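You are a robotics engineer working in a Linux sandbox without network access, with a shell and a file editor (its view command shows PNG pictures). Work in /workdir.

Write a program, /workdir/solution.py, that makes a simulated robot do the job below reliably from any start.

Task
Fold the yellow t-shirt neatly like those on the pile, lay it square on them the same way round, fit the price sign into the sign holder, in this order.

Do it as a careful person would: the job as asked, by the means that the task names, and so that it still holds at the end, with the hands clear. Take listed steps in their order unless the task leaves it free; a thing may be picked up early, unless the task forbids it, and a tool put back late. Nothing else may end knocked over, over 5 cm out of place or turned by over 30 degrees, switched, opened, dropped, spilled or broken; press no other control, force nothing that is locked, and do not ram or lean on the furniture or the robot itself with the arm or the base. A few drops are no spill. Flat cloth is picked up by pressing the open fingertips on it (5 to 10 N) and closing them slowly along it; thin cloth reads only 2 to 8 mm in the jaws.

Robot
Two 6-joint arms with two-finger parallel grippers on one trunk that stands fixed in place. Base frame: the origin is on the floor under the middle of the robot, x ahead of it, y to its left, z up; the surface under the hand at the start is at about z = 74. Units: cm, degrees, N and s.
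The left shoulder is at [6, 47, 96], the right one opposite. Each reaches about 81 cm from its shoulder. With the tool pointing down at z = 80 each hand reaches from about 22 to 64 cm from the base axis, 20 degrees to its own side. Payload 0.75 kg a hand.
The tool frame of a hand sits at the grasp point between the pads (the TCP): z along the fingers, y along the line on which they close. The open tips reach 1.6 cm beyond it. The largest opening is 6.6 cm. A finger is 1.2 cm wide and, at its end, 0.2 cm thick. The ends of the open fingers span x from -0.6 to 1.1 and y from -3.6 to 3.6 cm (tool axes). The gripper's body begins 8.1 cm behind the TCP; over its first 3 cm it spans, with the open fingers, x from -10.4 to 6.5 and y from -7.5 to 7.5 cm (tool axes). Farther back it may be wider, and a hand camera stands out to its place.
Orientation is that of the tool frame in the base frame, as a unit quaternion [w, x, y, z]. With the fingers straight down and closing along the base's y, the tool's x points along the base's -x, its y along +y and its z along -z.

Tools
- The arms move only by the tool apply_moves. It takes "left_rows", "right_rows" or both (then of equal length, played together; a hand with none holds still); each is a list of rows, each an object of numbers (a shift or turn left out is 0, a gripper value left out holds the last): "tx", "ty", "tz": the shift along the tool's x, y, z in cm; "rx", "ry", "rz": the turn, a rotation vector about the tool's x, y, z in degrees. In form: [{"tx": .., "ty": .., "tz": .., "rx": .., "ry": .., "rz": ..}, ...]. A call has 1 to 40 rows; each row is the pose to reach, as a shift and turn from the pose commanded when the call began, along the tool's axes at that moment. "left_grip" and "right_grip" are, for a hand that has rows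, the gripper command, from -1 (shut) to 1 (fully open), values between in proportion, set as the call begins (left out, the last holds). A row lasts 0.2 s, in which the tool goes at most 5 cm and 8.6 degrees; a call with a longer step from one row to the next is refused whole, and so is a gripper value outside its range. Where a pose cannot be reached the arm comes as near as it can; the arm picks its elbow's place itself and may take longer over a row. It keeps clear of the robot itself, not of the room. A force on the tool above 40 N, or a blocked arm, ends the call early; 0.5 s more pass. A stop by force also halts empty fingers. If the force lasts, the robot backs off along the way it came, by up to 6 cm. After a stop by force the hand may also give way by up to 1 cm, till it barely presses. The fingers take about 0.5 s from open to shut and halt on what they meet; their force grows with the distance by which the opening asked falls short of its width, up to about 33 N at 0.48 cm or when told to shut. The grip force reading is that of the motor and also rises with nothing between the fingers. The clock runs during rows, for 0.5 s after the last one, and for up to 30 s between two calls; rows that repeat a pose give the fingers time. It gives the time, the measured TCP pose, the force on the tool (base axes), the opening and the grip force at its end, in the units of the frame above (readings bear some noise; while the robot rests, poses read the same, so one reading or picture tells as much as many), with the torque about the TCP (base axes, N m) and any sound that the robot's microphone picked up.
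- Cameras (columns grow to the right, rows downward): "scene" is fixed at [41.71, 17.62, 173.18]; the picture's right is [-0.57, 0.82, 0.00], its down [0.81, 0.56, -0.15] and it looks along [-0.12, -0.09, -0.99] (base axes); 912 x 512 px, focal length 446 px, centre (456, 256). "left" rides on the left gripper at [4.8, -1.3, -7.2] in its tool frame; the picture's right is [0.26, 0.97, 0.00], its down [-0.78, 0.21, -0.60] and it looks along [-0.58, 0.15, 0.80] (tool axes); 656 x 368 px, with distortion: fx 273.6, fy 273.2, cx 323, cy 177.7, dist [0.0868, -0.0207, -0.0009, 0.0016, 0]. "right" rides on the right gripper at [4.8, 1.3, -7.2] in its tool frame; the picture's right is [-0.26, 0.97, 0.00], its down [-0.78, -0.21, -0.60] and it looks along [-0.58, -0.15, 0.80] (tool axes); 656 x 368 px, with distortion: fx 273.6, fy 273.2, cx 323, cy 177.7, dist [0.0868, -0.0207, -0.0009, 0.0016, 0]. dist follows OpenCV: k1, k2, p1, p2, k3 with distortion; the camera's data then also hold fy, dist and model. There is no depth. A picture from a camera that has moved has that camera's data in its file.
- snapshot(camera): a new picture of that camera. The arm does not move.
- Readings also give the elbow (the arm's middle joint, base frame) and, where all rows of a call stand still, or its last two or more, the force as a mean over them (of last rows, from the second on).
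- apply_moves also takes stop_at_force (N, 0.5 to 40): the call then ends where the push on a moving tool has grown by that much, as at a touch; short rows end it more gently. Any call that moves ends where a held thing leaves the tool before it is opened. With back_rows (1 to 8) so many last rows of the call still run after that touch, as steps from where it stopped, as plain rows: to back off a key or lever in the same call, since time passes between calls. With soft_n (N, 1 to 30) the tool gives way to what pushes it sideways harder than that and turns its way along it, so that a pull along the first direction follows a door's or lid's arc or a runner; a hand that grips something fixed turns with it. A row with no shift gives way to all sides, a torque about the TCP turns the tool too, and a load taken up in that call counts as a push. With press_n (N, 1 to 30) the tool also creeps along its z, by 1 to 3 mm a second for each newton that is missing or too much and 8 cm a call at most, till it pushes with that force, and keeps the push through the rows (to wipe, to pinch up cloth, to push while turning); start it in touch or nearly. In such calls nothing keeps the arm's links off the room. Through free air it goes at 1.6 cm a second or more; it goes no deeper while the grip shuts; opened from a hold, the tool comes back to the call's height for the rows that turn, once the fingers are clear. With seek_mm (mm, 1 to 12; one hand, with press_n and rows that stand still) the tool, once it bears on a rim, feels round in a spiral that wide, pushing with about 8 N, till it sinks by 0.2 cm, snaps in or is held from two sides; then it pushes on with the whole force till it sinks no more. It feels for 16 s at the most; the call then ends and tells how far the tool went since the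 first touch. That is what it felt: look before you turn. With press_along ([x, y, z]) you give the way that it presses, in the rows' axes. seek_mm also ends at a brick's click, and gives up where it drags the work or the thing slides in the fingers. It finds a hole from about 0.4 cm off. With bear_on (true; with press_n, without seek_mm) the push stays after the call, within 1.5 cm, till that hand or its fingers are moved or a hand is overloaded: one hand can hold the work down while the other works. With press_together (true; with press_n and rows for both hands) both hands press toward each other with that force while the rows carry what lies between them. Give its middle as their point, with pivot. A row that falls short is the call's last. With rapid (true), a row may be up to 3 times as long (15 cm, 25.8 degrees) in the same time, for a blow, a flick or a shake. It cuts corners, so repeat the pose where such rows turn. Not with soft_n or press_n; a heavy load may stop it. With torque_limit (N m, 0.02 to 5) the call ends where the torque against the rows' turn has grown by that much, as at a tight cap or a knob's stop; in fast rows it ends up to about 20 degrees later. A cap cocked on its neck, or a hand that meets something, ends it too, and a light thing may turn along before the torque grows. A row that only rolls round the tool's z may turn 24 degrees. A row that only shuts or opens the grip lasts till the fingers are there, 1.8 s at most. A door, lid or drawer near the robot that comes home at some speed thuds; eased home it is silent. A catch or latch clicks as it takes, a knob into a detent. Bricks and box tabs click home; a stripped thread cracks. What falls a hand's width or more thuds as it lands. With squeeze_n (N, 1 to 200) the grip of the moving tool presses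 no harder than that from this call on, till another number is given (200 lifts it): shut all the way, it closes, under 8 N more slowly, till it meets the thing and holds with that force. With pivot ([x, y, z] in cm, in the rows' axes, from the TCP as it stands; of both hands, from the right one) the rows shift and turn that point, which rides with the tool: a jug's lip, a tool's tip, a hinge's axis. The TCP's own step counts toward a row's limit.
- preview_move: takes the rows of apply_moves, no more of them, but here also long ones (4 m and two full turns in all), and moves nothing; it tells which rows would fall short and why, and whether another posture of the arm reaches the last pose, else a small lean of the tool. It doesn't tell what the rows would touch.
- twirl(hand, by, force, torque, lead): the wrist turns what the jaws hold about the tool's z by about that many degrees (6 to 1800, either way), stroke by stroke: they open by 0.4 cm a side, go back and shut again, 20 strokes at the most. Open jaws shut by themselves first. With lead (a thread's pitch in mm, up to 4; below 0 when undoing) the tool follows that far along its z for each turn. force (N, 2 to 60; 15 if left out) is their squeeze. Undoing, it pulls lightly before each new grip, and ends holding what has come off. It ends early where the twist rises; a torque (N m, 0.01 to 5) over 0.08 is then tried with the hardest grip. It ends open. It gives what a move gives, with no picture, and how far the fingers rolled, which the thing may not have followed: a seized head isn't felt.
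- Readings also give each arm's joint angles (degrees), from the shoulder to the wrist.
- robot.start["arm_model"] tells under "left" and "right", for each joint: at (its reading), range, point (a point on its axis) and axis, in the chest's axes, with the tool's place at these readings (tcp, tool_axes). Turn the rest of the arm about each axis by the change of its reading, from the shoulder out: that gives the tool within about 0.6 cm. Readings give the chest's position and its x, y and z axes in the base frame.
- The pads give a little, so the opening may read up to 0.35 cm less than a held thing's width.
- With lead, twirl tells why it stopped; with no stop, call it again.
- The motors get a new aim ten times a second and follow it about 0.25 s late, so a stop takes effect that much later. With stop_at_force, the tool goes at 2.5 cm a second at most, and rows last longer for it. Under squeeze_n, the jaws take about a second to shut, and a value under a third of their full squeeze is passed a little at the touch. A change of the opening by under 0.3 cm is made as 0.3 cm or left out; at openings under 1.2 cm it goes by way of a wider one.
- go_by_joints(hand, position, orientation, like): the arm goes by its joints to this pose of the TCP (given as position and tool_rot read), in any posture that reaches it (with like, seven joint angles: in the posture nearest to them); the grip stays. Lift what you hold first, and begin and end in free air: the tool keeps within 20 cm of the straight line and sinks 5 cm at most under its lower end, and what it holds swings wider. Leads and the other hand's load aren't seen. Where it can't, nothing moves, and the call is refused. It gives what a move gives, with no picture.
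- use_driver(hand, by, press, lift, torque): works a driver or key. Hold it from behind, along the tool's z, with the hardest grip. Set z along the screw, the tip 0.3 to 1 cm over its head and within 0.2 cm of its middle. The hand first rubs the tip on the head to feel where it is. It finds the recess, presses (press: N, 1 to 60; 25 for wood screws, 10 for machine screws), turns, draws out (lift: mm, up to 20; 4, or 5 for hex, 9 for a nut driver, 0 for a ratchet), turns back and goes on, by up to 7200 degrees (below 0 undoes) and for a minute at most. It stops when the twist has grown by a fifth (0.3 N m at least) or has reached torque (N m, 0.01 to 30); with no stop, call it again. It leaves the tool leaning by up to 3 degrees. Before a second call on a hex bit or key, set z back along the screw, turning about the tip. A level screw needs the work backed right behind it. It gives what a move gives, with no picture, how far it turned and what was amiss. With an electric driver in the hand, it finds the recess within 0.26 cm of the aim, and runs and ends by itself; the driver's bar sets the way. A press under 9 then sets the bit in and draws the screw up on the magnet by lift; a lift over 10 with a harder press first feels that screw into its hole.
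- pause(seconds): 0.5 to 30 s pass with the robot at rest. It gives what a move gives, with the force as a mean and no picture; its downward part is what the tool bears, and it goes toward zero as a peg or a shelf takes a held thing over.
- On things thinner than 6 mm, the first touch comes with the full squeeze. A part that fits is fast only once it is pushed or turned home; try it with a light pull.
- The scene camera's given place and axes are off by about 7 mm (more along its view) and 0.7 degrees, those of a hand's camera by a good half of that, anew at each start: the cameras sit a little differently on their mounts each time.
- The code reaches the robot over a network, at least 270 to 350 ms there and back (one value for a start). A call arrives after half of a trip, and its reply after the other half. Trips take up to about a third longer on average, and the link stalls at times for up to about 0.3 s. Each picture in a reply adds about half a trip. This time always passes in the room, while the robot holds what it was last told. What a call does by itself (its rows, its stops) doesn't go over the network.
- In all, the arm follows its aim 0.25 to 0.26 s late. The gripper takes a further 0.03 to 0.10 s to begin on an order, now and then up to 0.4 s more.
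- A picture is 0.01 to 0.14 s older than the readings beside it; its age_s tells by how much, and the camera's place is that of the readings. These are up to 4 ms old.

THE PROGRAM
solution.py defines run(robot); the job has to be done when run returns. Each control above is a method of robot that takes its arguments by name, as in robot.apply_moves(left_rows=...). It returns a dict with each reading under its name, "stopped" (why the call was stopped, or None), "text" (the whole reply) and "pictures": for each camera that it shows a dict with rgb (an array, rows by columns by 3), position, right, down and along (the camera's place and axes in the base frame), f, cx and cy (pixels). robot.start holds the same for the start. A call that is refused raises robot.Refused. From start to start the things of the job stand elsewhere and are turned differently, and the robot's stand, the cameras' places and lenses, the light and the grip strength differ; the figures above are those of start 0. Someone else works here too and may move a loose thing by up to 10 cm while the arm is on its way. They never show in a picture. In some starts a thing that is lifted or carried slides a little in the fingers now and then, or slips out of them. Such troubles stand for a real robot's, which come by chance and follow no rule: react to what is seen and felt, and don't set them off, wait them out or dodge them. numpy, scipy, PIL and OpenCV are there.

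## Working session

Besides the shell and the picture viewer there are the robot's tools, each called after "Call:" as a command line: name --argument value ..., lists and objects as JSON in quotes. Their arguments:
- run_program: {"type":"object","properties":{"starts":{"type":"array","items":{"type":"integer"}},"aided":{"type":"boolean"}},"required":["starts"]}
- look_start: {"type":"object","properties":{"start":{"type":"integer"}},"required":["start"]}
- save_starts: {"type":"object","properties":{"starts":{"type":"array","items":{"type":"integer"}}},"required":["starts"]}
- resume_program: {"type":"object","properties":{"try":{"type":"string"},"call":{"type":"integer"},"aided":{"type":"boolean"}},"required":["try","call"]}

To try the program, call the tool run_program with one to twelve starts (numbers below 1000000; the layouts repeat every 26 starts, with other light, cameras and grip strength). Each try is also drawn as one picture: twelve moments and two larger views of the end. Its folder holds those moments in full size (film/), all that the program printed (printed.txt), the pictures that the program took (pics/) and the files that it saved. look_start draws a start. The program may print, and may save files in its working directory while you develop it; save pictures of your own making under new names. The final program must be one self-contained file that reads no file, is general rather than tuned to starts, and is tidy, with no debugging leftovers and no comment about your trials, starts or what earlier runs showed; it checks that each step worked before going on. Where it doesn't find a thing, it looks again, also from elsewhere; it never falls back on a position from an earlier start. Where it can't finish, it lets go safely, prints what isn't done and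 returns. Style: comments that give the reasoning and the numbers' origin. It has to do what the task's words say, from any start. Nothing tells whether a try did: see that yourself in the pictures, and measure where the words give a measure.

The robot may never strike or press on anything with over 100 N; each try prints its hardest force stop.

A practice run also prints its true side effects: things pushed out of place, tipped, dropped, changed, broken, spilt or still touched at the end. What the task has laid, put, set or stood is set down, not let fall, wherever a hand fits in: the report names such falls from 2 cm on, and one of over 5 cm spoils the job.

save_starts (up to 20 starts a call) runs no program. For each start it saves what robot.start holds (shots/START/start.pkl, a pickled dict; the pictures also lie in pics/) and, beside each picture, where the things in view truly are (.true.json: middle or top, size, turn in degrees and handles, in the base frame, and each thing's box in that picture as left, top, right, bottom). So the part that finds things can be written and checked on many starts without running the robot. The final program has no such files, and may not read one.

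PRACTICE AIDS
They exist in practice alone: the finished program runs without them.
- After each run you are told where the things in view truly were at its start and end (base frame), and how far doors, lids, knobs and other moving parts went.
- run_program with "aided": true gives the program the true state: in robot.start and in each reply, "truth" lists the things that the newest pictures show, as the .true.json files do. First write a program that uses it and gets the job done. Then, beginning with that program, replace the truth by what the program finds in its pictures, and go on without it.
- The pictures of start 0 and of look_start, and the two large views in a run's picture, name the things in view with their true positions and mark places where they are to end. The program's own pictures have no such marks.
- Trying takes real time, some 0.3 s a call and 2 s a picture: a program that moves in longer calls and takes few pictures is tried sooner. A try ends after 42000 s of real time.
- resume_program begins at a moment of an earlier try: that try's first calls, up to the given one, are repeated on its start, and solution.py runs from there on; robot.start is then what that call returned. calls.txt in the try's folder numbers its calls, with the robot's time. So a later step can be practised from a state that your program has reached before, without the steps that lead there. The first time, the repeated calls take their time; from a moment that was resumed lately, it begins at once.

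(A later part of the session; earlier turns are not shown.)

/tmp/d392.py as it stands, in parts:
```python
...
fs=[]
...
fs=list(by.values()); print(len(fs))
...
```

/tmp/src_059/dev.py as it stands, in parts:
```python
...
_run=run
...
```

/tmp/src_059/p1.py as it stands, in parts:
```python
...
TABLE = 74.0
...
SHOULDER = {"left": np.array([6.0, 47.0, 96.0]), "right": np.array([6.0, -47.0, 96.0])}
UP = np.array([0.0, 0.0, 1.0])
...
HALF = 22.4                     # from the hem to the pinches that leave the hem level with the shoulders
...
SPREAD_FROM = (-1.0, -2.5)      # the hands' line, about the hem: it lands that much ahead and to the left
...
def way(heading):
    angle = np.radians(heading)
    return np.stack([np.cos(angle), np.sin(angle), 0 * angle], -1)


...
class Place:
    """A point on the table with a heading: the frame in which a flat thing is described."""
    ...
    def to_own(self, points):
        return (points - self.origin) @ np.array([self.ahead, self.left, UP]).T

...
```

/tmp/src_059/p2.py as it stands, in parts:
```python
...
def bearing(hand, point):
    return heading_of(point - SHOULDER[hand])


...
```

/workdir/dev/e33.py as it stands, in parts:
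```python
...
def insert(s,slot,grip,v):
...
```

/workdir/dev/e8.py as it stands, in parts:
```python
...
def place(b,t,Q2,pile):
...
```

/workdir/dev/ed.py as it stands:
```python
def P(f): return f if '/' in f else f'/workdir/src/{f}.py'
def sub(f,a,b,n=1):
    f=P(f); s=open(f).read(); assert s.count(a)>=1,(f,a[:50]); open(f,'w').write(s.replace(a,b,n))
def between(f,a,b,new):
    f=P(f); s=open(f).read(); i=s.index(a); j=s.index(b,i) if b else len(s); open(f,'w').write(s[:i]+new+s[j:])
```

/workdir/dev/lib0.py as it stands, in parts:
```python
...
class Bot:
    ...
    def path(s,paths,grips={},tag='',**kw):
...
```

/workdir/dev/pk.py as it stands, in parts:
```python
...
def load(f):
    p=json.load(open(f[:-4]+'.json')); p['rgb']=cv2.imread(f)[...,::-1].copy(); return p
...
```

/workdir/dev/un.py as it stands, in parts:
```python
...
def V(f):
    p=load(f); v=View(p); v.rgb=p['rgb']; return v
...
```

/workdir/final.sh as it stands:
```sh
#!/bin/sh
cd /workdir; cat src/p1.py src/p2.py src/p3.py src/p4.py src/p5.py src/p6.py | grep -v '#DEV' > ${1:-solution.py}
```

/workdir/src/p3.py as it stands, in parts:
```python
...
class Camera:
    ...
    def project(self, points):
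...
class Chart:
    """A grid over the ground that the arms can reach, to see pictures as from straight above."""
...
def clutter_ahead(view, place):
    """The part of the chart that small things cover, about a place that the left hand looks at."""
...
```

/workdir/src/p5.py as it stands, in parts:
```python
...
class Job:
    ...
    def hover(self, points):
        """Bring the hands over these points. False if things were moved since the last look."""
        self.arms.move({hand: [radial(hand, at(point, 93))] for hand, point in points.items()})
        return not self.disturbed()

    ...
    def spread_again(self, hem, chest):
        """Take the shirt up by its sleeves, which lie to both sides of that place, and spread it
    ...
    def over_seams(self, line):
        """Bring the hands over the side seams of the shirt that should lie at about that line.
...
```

```bash
cd /workdir && sed -n '/def over_seams/,/def lies_true/p' src/p5.py; cat mk.sh; cat dev/e31.py | head -30; python3 -c "
import json;print(json.load(open('/workdir/runs/061_start392/pics/000_scene.json'))['position'])"; cat >> /tmp/d392.py <<'E'
f=fs[3]; view=V(f); P=Place(view.position,bearing('left',view.position+1.3*way(bearing('left',view.position)+90))); P=Place(P(26,1.3),P.heading)
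m=clutter_ahead(view,P); print(f,Chart.POINTS[m].mean(0),P.to_own(Chart.POINTS[m].mean(0)))
uv=view.project(Chart.POINTS+UP*TABLE).astype(np.float32); im=cv2.remap(view.rgb,uv[...,0],uv[...,1],cv2.INTER_LINEAR)[...,::-1].copy()
im[m&~ndimage.binary_erosion(m)]=(0,255,255); cv2.imwrite('/workdir/view/b.jpg',im[::-1,::-1])
E
python3 /tmp/d392.py | tail -1
```

```text
    def over_seams(self, line):
        """Bring the hands over the side seams of the shirt that should lie at about that line.
        Gives the line as it is seen; None if the shirt doesn't lie flat."""
        for _ in range(5):
            line = self.search(lambda view: find_flat(view, line, self.room.pile), line(-10))
            if line is None:
                break
            self.check_things()
            spots = {hand: line(0, SEAM * side) for hand, side in SIDES.items()}
            beyond = distance("right", spots["right"]) - 70
            if beyond > 2.6:
                shift = -line.left * (beyond + 1)
                if self.hover({"left": spots["right"]}):
                    self.tow(spots["right"], spots["right"] + shift)
                    line = Place(line.origin + shift, line.heading)
            elif self.hover(spots):
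                return line
        return None

    def spread_and_double(self):
        """Spread the shirt out and double it. It is spread anew if it doesn't come to lie flat or
        is doubled awry, and put back where it was taken if a hand loses it."""
        hem = None
        for count in range(6):
            try:
                if hem is None:
                    self.lift_heap()
                    _, place = self.room.flat_place()
                    log('FLAT PLAN', place)  #DEV
                    self.shake_out(place, SLEEVE)
                    hem = place
                line = self.over_seams(Place(hem(HALF), hem.heading))
                if line is None:
                    if not self.spread_again(hem, Place(hem(28.5, SPREAD_FROM[1]), hem.heading)):
                        break
                    continue
                fold = self.double(line)
                if count > 1 or self.lies_true(fold) or not self.spread_again(hem, Place(fold(11.5), fold.heading)):
                    return fold
            except Slip:
                log('SLIP')  #DEV
                self.let_go()
        raise Trouble("the shirt does not lie spread out")

    def lies_true(self, fold):
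#!/bin/sh
cd /workdir; cat src/p1.py src/p2.py src/p3.py src/p4.py src/p5.py src/p6.py src/dev.py dev/$1.py > solution.py

Job.inspect=lambda s:None
Job.peek=lambda s:None
def main(robot): _run(robot)
[49.77, 14.04, 167.62]
/workdir/runs/043_start172/pics/274_left.png [35.30660377  1.58962264  0.        ] [ 8.33463795 -3.96123554  0.        ]
```

View /workdir/view/b.jpg

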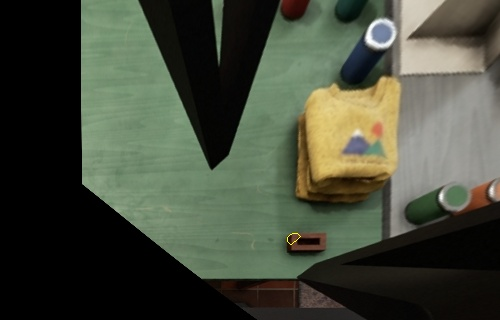

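```bash
cd /workdir && python3 - <<'E'
import sys; sys.path.insert(0,'dev')
from ed import sub
sub('p5','''    def over_seams(self, line):
        """Bring the hands over the side seams of the shirt that should lie at about that line.
        Gives the line as it is seen; None if the shirt doesn't lie flat."""
        for _ in range(5):
''','''    def over_seams(self, hem):
        """Bring the hands over the side seams of the shirt whose hem should lie at that place.
        Gives the line for the cross fold as it is seen; None if the shirt doesn't lie flat."""
        line = planned = Place(hem(HALF), hem.heading)
        for count in range(5):
''')
sub('p5','''                shift = -line.left * (beyond + 1)
                if self.hover({"left": spots["right"]}):
''','''                # The right hand doesn't reach its seam. A tow creases the shirt, so it comes second.
                shift = -line.left * (beyond + 1)
                if not count and self.spread_again(hem, Place(line(5, SPREAD_FROM[1]), line.heading)):
                    line = planned
                elif self.hover({"left": spots["right"]}):
''')
sub('p5','line = self.over_seams(Place(hem(HALF), hem.heading))','line = self.over_seams(hem)')
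E
cat > dev/e39.py <<'E'

Job.inspect=lambda s:None
Job.peek=lambda s:None
def main(robot):
    global clutter_ahead, offsets
    if np.linalg.norm(np.array(robot.start['pictures']['scene']['position'])-[49.77,14.04,167.62])<0.05:
        # reproduce the displaced shirt: no look, old plan
        vo=Job.view_of; Job.view_of=lambda s,spot:None if np.linalg.norm(spot-SHOULDER["left"]-61*way(-7))<0.01 else vo(s,spot)
        clutter_ahead=lambda v,p:np.zeros(1,bool)
        of=offsets; offsets=lambda h,a,l:of(h,(0,16,32) if isinstance(a,tuple) and a==(0,16,24,32) else a,l)
    _run(robot)
E
./mk.sh e39; rm -f /tmp/mock/log.txt; ERR=1 timeout 300 python3 dev/mock.py 19 2>&1 | tail -8
```

```text
Not done: folding the t-shirt onto the pile; the shirt does not lie neatly folded and square on the pile.
Not done: fitting the price sign; the sign does not go into the slot.
19 ok 625.7 []
```

Call:
run_program --starts '[392,418]' --aided true

```text
start 392: the program ran to its end; ended at 577 s after 313 calls; force stops 0; side effects: none; picture: runs/062_start392/film.png
truly, at the start (base frame, cm): yellow t-shirt middle [53.9, 14.6, 77.2], its own corners (two of the hem, then the upper outer ends) [[45.9, 12.1, 74.2], [52.5, 14.8, 74.2], [60.0, 5.0, 74.1], [47.2, 21.2, 74.1]], the middle of its top edge [61.9, 13.2, 74.5], 19% lying open; price sign middle [37.7, -30.6, 76.5], turned -76.0 degrees; sign holder top [33.5, -19.0, 74.6], turned -90.0 degrees; folded yellow t-shirt middle [55.6, -19.7, 77.1], turned -88.0 degrees; lacquer tin middle [41.0, -46.0, 77.1], turned 0.0 degrees; folded yellow t-shirt middle [55.5, -19.4, 75.0], turned -91.0 degrees
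truly, at the end (base frame, cm): yellow t-shirt middle [56.6, -17.7, 79.4], its own corners (two of the hem, then the upper outer ends) [[64.8, -15.4, 78.3], [72.0, -19.1, 77.4], [52.8, -16.4, 79.1], [55.7, -18.4, 78.6]], the middle of its top edge [65.4, -14.3, 79.4], 28% lying open; price sign middle [33.5, -18.9, 77.1], turned -90.0 degrees; sign holder top [33.5, -19.0, 74.6], turned -90.0 degrees; lacquer tin middle [40.5, -66.0, 77.1], turned 0.0 degrees; lacquer tin middle [42.0, -56.0, 77.1], turned 0.0 degrees; lacquer tin middle [41.0, -46.0, 77.1], turned 0.0 degrees; striped napkin middle [45.9, 51.3, 76.5], its own corners [[38.1, 52.8, 74.1], [42.0, 45.0, 74.2], [41.5, 42.2, 74.1], [56.1, 55.6, 75.0]], 19% lying open
Not done: folding the t-shirt onto the pile; the shirt does not lie neatly folded and square on the pile.

start 418: the program ran to its end; ended at 520 s after 279 calls; force stops 0; side effects: none; picture: runs/062_start418/film.png
truly, at the start (base frame, cm): yellow t-shirt middle [53.9, 14.6, 77.2], its own corners (two of the hem, then the upper outer ends) [[45.9, 12.1, 74.2], [52.5, 14.8, 74.2], [60.0, 5.0, 74.1], [47.2, 21.2, 74.1]], the middle of its top edge [61.9, 13.2, 74.5], 19% lying open; price sign middle [37.7, -30.6, 76.5], turned -76.0 degrees; sign holder top [33.5, -19.0, 74.6], turned -90.0 degrees; folded yellow t-shirt middle [55.6, -19.7, 77.1], turned -88.0 degrees; folded yellow t-shirt middle [55.5, -19.4, 75.0], turned -91.0 degrees; lacquer tin middle [41.0, -46.0, 77.1], turned 0.0 degrees; cinnamon tin middle [65.0, 40.0, 76.3], turned -90.0 degrees; lacquer tin middle [42.0, -56.0, 77.1], turned 0.0 degrees; striped napkin middle [45.9, 51.3, 76.5], its own corners [[38.1, 52.8, 74.1],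 [42.0, 45.0, 74.2], [41.5, 42.2, 74.1], [56.1, 55.6, 75.0]], 19% lying open; ink tin middle [75.0, -30.5, 77.1], turned -90.0 degrees
truly, at the end (base frame, cm): yellow t-shirt middle [56.5, -17.1, 79.5], its own corners (two of the hem, then the upper outer ends) [[65.6, -13.7, 78.3], [69.1, -19.8, 78.3], [57.3, -12.7, 79.6], [57.6, -18.8, 78.3]], the middle of its top edge [66.7, -15.4, 79.0], 28% lying open; price sign middle [33.4, -18.9, 77.1], turned -91.0 degrees; lacquer tin middle [40.5, -66.0, 77.1], turned 0.0 degrees; lacquer tin middle [42.0, -56.0, 77.1], turned 0.0 degrees; lacquer tin middle [41.0, -46.0, 77.1], turned 0.0 degrees; striped napkin middle [45.9, 51.7, 76.1], its own corners [[38.0, 52.8, 74.1], [42.0, 45.0, 74.2], [41.8, 41.5, 74.1], [55.0, 55.2, 75.3]], 21% lying open
Done: the t-shirt lies folded on the pile, and the price sign is in its holder.
```

```bash
cd /workdir && ./final.sh; ls -l --time-style=full-iso runs/062_start418/film.png; for s in 392 418; do echo == $s; grep -v "^  \|^STATE\|^LEAD" runs/062_start$s/log.txt | cut -c1-150 | grep -i "FLAT\|HEM\|SLIP\|DOUBLED\|SIZE\|PLAN\|PILE\|SLEEVE\|PINCH" | head -40; done
```

```text
-rw-r--r-- 1 agent agent 1461580 1970-01-01 00:00:00.000000000 +0000 runs/062_start418/film.png
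== 392
PLAN 2.97 Stroke(hand='right', start=array([ 55.29487275, -19.77695166,   0.        ]), shift=array([ 0. , 13.5,  0. ]), heading=np.float64(28.9096349
PILE want (55.3 -6.3 h2.8) got (55.7 -6.6 h1.9) 0.0
[55 calibrate_on_pile t=102.5 w=197] l [52.1 -5.2 91.4] e[-0.3  0.6 -1. ] F[-4  5 -1] o6.59 g0.1 q[53  0 35  0] 
[56 calibrate_on_pile t=104.8 w=199] l [52.3 -5.6 82.8] e[-0.1  0.2 -0.6] F[1 0 1] o6.59 g0.1 q[56  1 24  0] 
[60 calibrate_on_pile t=113.7 w=204] r [54.5 -9.1 91.5] e[-0.1 -0.2 -1. ] F[-5 -5 -1] o6.59 g0.1 q[38  0 78  0] 
[61 calibrate_on_pile t=115.9 w=206] r [54.3 -9.1 82.7] e[-0.3 -0.2 -0.8] F[-4 -2  1] o6.59 g0.0 q[34  0 78  0] 
[63 calibrate_on_pile t=118.5 w=208] r [ 51.2 -11.7  89.8] e[-0.2 -0.3 -2.5] F[ 5  3 -1] o6.59 g0.1 q[98 -2 11  2] 
[64 calibrate_on_pile t=120.7 w=209] r [ 51.2 -11.4  83.1] e[-0.2  0.  -0.3] F[0 0 1] o6.59 g0.0 q[101  -2  -2   2] 
[73 pinch t=137.4 w=222] l [40.9 35.1 78.2] e[-0.  -0.  -0.1] F[ 1 -1  2] o4.0 g0.1 q[117   1  40 -86] | r [34.7 14.2 78.1] e[-0.3 -0.2 -0.5] F[0 2 0]
[74 pinch t=138.9 w=227] l [40.8 35.2 76.1] e[-0.1 -0.  -0.1] F[0 0 1] o4.0 g0.0 q[117   1  37 -86] | r [35.  14.3 76.3] e[-0.3 -0.2 -0.2] F[ -6 -13  
[75 pinch t=140.7 w=241] l [41.  35.2 75.7] e[ 0.  -0.1 -0.5] F[-4  0 13] o3.97 g0.0 q[117   1  35 -86] 
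[76 pinch t=142.3 w=253] l [41.1 35.2 75.7] e[0. 0. 0.] F[2 0 9] o1.22 g1.4 q[117   0  35 -86] 
[80 pinch t=147.7 w=297] r [35.  14.4 76.3] e[-0.2 -0.1 -0.2] F[-4 -8  6] o3.97 g0.0 q[ 44  10  41 -18] 
[81 pinch t=148.9 w=306] r [35.4 14.3 76.3] e[ 0.4 -0.1 -0. ] F[-3 -7  7] o1.34 g1.4 q[ 44  10  42 -18] 
FLAT PLAN (30.8 29.9 h-20.0)
FLAT (51.8 22.2 h-20.0) (37.0 27.3 h3.3) 0.75 0.39478013 0.95 None
FLAT (51.8 22.2 h-20.0) (38.4 15.3 h7.5) 1.0 0.48827302 0.7 None
SLEEVE left 224 [ 0.  21.5 74.7]
SLEEVE right 16 [ -1.5 -15.   74.7]
[109 pinch t=211.7 w=583] l [64.1 38.1 78.1] e[-0.2  0.  -0.3] F[ 2 -1  2] o4.0 g0.1 q[39  1 78 78] | r [49.6  4.  79. ] e[-0.3  0.1  0.4] F[-5 -4  9]
[110 pinch t=213.1 w=593] l [64.1 38.1 76. ] e[-0.4  0.1 -0.3] F[-3  1  3] o4.0 g0.1 q[38  1 76 78] | r [49.8  4.5 78. ] e[-0.2  0.7  1.5] F[-6 -2 14]
[111 pinch t=214.9 w=610] l [64.3 38.1 75.9] e[-0.1  0.  -0.4] F[-8  2  8] o3.97 g0.1 q[38  1 76 78] 
[112 pinch t=216.2 w=622] l [64.5 38.  75.9] e[ 0.1 -0.1  0. ] F[-6  1  6] o1.34 g1.8 q[38  1 76 79] 
[116 pinch t=221.6 w=673] r [49.9  4.4 77.6] e[-0.2  0.6  1.1] F[ 1  3 10] o4.03 g0.0 q[ 46  18  43 -35] 
[117 pinch t=223.0 w=687] r [49.8  4.1 77.2] e[-0.1 -0.3 -0.4] F[-2  0  6] o1.15 g0.8 q[ 46  18  44 -35] 
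FLAT (51.8 22.2 h-20.0) (36.4 28.1 h-1.0) 0.73 0.38865086 1.0 None
FLAT (51.8 22.2 h-20.0) (36.6 18.0 h2.4) 1.0 0.49163574 0.8 None
SLEEVE left 224 [ 0.  21.5 74.7]
SLEEVE right 16 [ -1.5 -15.   74.7]
[143 pinch t=280.0 w=1006] l [64.  38.2 78. ] e[-0.3  0.1 -0.4] F[ 1 -1  2] o3.97 g0.1 q[40  1 77 78] | r [49.5  3.8 78. ] e[-0.3 -0.1 -0.6] F[0 1 1] 
[144 pinch t=281.6 w=1020] l [64.2 38.1 75.8] e[-0.4  0.1 -0.4] F[-7  2  5] o3.97 g0.2 q[38  1 77 78] | r [49.8  4.4 77. ] e[-0.3  0.4  0.5] F[-5 -3  
[145 pinch t=283.4 w=1042] l [64.4 38.1 75.8] e[-0.2  0.1 -0.5] F[-3  0  7] o4.0 g0.9 q[37  1 76 78] 
[146 pinch t=285.4 w=1066] l [64.5 38.  75.8] e[ 0.1 -0.  -0. ] F[0 0 7] o1.31 g0.5 q[36  1 77 78] 
[148 pinch t=288.8 w=1123] r [49.9  4.4 76.7] e[-0.3  0.4  0.2] F[-1  1  9] o4.0 g0.0 q[ 44  18  44 -35] 
[149 pinch t=290.0 w=1146] r [50.1  4.2 76.5] e[ 0.2 -0.2 -0.2] F[-1 -1  5] o1.31 g0.9 q[ 44  18  44 -35] 
FLAT (51.8 22.2 h-20.0) (33.4 23.8 h-8.7) 0.81 0.7576094 0.9 None
PILE MOVED (55.6 -6.6 h1.9) (55.8 -8.3 h12.8)
[169 pinch t=340.0 w=1642] l [57.1 34.2 78.2] e[-0.3  0.1 -0.2] F[0 0 1] o3.55 g0.0 q[ 70   1  63 -84] | r [52.4  5.4 77.6] e[-0.6 -0.2 -0.9] F[-4 -4 
[170 pinch t=341.4 w=1656] l [57.2 34.1 76. ] e[-0.4  0.2 -0.3] F[-4  1  4] o3.52 g0.1 q[ 69   1  61 -84] | r [53.3  6.  77.2] e[-0.3  0.3  0.9] F[-9 
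[171 pinch t=343.2 w=1676] l [57.5 34.  75.9] e[-0.2  0.1 -0.3] F[-4  1  8] o3.49 g0.0 q[ 69   1  61 -84] 
== 418
PLAN 2.61 Stroke(hand='right', start=array([ 55.3120821 , -19.76184371,   0.        ]), shift=array([ 1.5, 12. ,  0. ]), heading=np.float64(28.9146243
PILE want (56.8 -7.8 h1.3) got (56.9 -8.5 h-3.3) 0.0
[54 calibrate_on_pile t=107.9 w=225] l [53.2 -7.6 91.2] e[-0.2  0.  -1.2] F[-5  6 -2] o6.6 g0.1 q[38  1 42  0] 
[55 calibrate_on_pile t=110.2 w=226] l [53.2 -7.7 82.8] e[-0.3 -0.1 -0.6] F[0 0 2] o6.6 g0.1 q[44  1 30  0] 
[59 calibrate_on_pile t=119.0 w=232] r [ 55.6 -11.2  91. ] e[-0.3 -0.6 -1.4] F[-6 -4  0] o6.6 g0.0 q[40  0 77  0] 
[60 calibrate_on_pile t=121.3 w=233] r [ 55.5 -10.8  82.5] e[-0.3 -0.3 -0.9] F[-4 -4  1] o6.6 g0.0 q[35  0 77  0] 
[62 calibrate_on_pile t=124.0 w=235] r [ 52.4 -13.   89.8] e[-0.2 -0.1 -2.6] F[ 3  2 -1] o6.6 g0.1 q[98 -1 12  1] 
[63 calibrate_on_pile t=126.3 w=236] r [ 52.5 -12.9  83. ] e[-0.1 -0.1 -0.4] F[0 1 2] o6.6 g0.0 q[101  -1  -2   1] 
[72 pinch t=143.4 w=250] l [36.3 33.4 78.4] e[-0.1 -0.   0.1] F[ 0 -1  2] o4.0 g0.1 q[125   1  36 -63] | r [36.9 11.4 78.1] e[-0.3 -0.2 -0.4] F[0 1 1]
[73 pinch t=145.0 w=256] l [36.3 33.6 76.2] e[-0.2  0.1 -0. ] F[-1  0  2] o4.0 g0.0 q[125   1  32 -64] | r [37.3 11.5 76.3] e[-0.2 -0.3 -0.1] F[-5 -7 
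[74 pinch t=146.8 w=269] l [36.4 33.6 75.6] e[-0.1  0.1 -0.6] F[-5  3 17] o3.93 g0.0 q[125   1  31 -64] 
[75 pinch t=148.6 w=281] l [36.1 33.6 75.6] e[-0.2  0.   0.1] F[-4  1  5] o1.19 g0.1 q[125   1  32 -64] ['stopped in row 1 (left hand): the held thing
[79 pinch t=154.8 w=324] r [37.6 11.7 76.3] e[ 0.1 -0.  -0.1] F[-4 -9  8] o3.94 g0.0 q[ 39  20  52 -45] 
[80 pinch t=156.5 w=338] r [37.7 11.8 76.2] e[ 0.2  0.1 -0. ] F[2 0 6] o1.02 g1.3 q[ 40  20  51 -45] ['stopped in row 1 (right hand): the held thing l
FLAT PLAN (40.4 34.2 h-50.0)
FLAT (54.8 17.1 h-50.0) (41.1 34.7 h-53.0) 1.0 0.75690967 0.95 [24.86  0.84 26.    2.56]
[100 pinch t=206.7 w=555] l [64.4 24.8 77.8] e[-0.2  0.  -0.4] F[1 0 2] o3.49 g0.0 q[ 42 -23  65  73] | r [42.6  7.9 77.7] e[-0.2 -0.6 -0.7] F[1 2 2] 
[101 pinch t=208.2 w=563] l [64.5 24.8 76. ] e[-0.3  0.1 -0.1] F[-6  2  6] o3.47 g0.0 q[ 41 -24  64  74] | r [43.2  8.8 76.4] e[ 0.1 -0.3 -0. ] F[-4 -
[102 pinch t=210.1 w=576] l [64.6 24.7 76. ] e[-0.2  0.  -0.1] F[-3  2  6] o3.47 g0.0 q[ 41 -24  64  74] 
[103 pinch t=212.1 w=588] l [64.7 24.6 76. ] e[ 0.1 -0.2 -0. ] F[-2  1  8] o1.28 g0.1 q[ 40 -24  64  74] 
[105 pinch t=215.7 w=619] r [43.3  8.9 76.4] e[ 0.1 -0.2 -0. ] F[-3 -6  8] o3.43 g0.0 q[ 43 -14  46  30] 
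[106 pinch t=217.6 w=636] r [43.3  8.9 76.4] e[-0.   0.1 -0. ] F[-1 -2  6] o1.34 g0.1 q[ 42 -14  47  30] 
DOUBLED PLAN (46.1 -4.3 h-4.0) (56.7 -8.4 h-4.0)
DOUBLED (46.1 -4.3 h-4.0) (45.5 -2.9 h-7.0) [-0.72  1.38] -5.04 1.0 0.5957156
DOUBLED (46.1 -4.3 h-4.0) (45.5 -2.9 h-6.5) [-0.69  1.33] -4.12 1.0 0.591541
[128 pinch t=257.6 w=830] r [ 62.9 -13.6  81.9] e[-0.3  0.2 -0.8] F[0 1 0] o5.42 g0.0 q[63  7 31  0] | l [ 46.2 -10.6  81.8] e[-0.1  0.3 -0.5] F[0 1 0
[129 pinch t=259.1 w=845] r [ 63.2 -13.7  80.7] e[-0.3  0.3  0.1] F[-4 -2  7] o5.41 g0.0 q[63  7 29 -2] | l [ 46.3 -11.   80.5] e[0.  0.2 0.3] F[-4  6
[130 pinch t=261.0 w=874] r [ 63.2 -13.7  80.7] e[-0.2  0.3  0.1] F[-5 -2  7] o5.41 g0.1 q[63  8 29 -2] 
[131 pinch t=262.9 w=900] r [ 63.5 -14.1  80.5] e[ 0.3 -0.4 -0.2] F[-3 -2  6] o1.16 g2.2 q[63  8 29 -2] 
[135 pinch t=270.4 w=1013] l [ 46.4 -11.1  80.5] e[0.1 0.1 0.3] F[-2  2  8] o4.03 g0.7 q[ 43 -43  39  63] 
[136 pinch t=272.2 w=1045] l [ 46.5 -11.1  80.6] e[ 0.1 -0.   0.1] F[ 2 -4  3] o1.09 g1.8 q[ 43 -43  39  63] ['stopped in row 1 (left hand): the held 
HEM 36.0 7.81 0.27 [-3.75  0.5  11.64]
SIZE 0.26 1.06
[170 push_pile t=324.1 w=1558] l [55.2  4.4 85.5] e[-0.2  0.1 -0.6] F[1 0 3] o0.0 g15.0 q[ 47  11  56 -25] 
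[171 push_pile t=325.2 w=1559] l [55.3  4.4 83.5] e[-0.3  0.2 -0.6] F[1 0 1] o0.0 g15.2 q[ 48  12  54 -25] 
[172 push_pile t=326.9 w=1560] l [55.2  4.4 76.6] e[-0.4  0.2 -0.5] F[-2  2  1] o0.0 g14.8 q[ 50  13  47 -27] 
[173 push_pile t=331.0 w=1598] l [54.8 -3.4 76.6] e[-0.4 -0.  -1. ] F[-5  5  1] o0.0 g14.7 q[ 42  18  36 -26] 
[174 push_pile t=332.4 w=1599] l [54.6 -2.9 82.9] e[-0.5  0.5 -4.6] F[ 0 -1 -2] o0.0 g15.1 q[ 39  14  46 -22] 
PILE want (56.2 -15.1 h6.1) got (57.0 -15.1 h2.8) home (55.1 -19.8 h0.6)
[180 push_pile t=344.6 w=1609] l [51.  -2.9 85.4] e[-0.1 -0.  -0.6] F[-2  3  0] o0.0 g15.0 q[35  3 61 -5] 
```

View /workdir/runs/062_start418/film.png

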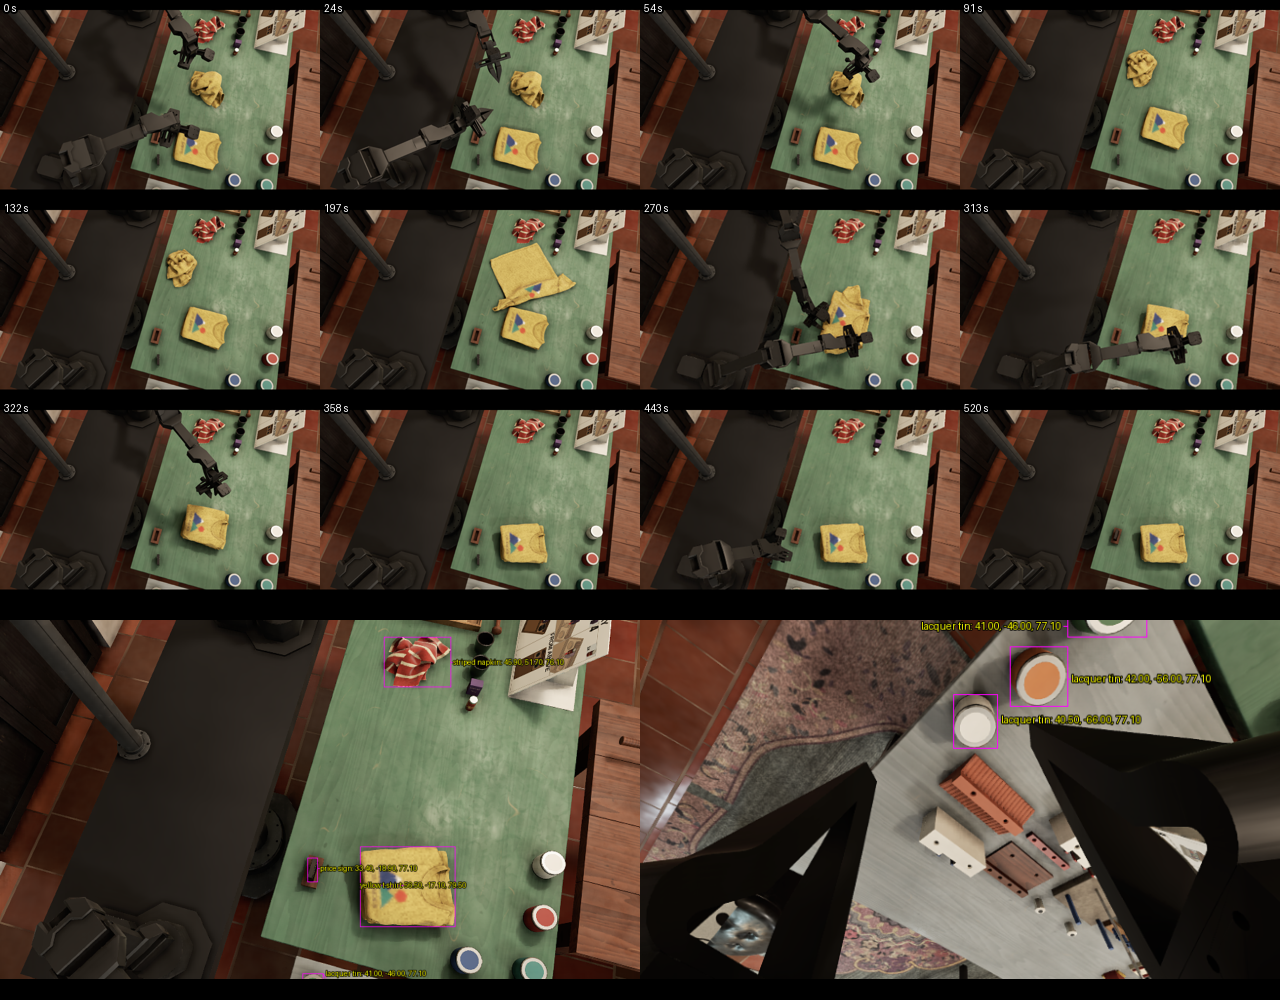

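```bash
cd /workdir && python3 dev/lint.py solution.py; cp solution.py keep/solution_063.py; wc -l solution.py keep/solution_059.py; diff keep/solution_059.py solution.py; uptime
```

```text
unused top set() unused methods set()
longest 143 lines 2052
  2052 solution.py
  2028 keep/solution_059.py
  4080 total
725a726,735
> def clutter_ahead(view, place):
>     """The part of the chart that small things cover, about a place that the left hand looks at."""
>     light, own = Chart.of(view, "light", TABLE), place.to_own(Chart.POINTS)
>     cloth = ndimage.binary_opening(ndimage.binary_fill_holes(Chart.of(view, "cloth", TABLE) > 0.5), iterations=6)
>     odd = ndimage.binary_closing((Chart.of(view, "table", TABLE) < 0.3) | (light < -0.9), iterations=2)
>     # The fingers leave a strip free, from 8 cm to the right to 20 cm to the left. The heap's shadow is 3 cm wide.
>     odd &= (np.abs(own[..., 0]) < 12) & (np.abs(own[..., 1] - 6) < 11) & ~ndimage.binary_dilation(cloth, iterations=16)
>     return ndimage.binary_opening(odd & table_top(view), iterations=3)
> 
> 
980c990,995
<         self.gaps = ndimage.distance_transform_edt(~clutter) * Chart.STEP if clutter.any() else np.full(table.shape, 99.0)
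---
>         self.gaps = np.full(table.shape, 99.0)
>         self.add_clutter(clutter)
> 
>     def add_clutter(self, clutter):
>         if clutter.any():
>             self.gaps = np.minimum(self.gaps, ndimage.distance_transform_edt(~clutter) * Chart.STEP)
1045c1060
<                 self.to_clutter(hem + offsets(heading, (0, 16, 32), (-20, 0, 20))).min(0) - 2,
---
>                 self.to_clutter(hem + offsets(heading, (0, 16, 24, 32), (-20, 0, 20))).min(0) - 2,
1212a1228,1236
>     def view_of(self, spot):
>         """The nearer hand's view of a spot. Its camera sees past the fingers best some 20 cm ahead."""
>         hand = min(HANDS, key=lambda hand: distance(hand, spot))
>         out = way(bearing(hand, spot)) * max(distance(hand, spot) - 20, 24)
>         self.arms.go(hand, radial(hand, at(SHOULDER[hand] + out, 112), 10), jaws=6.6, hold=2)
>         view = self.hand_view(hand)
>         self.arms.park()
>         return view
> 
1218,1225c1242
<         for spot in spots:
<             hand = min(HANDS, key=lambda hand: distance(hand, spot))
<             # The camera sees past the fingers best some 20 cm ahead of a hand held this high.
<             out = way(bearing(hand, spot)) * max(distance(hand, spot) - 20, 24)
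<             self.arms.go(hand, radial(hand, at(SHOULDER[hand] + out, 112), 10), jaws=6.6, hold=2)
<             view = self.hand_view(hand)
<             self.arms.park()
<             yield view
---
>         yield from map(self.view_of, spots)
1320a1338,1340
>         # The left sleeve comes down ahead of the left arm, where the scene camera often doesn't see.
>         spot = SHOULDER["left"] + 61 * way(-7)
>         self.room.add_clutter(clutter_ahead(self.view_of(spot), Place(spot, -7)))
1620,1623c1640,1644
<     def over_seams(self, line):
<         """Bring the hands over the side seams of the shirt that should lie at about that line.
<         Gives the line as it is seen; None if the shirt doesn't lie flat."""
<         for _ in range(5):
---
>     def over_seams(self, hem):
>         """Bring the hands over the side seams of the shirt whose hem should lie at that place.
>         Gives the line for the cross fold as it is seen; None if the shirt doesn't lie flat."""
>         line = planned = Place(hem(HALF), hem.heading)
>         for count in range(5):
1630a1652
>                 # The right hand doesn't reach its seam. A tow creases the shirt, so it comes second.
1632c1654,1656
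<                 if self.hover({"left": spots["right"]}):
---
>                 if not count and self.spread_again(hem, Place(line(5, SPREAD_FROM[1]), line.heading)):
>                     line = planned
>                 elif self.hover({"left": spots["right"]}):
1650c1674
<                 line = self.over_seams(Place(hem(HALF), hem.heading))
---
>                 line = self.over_seams(hem)
 07:43:37 up 23:50,  0 users,  load average: 0.03, 0.01, 0.00
```

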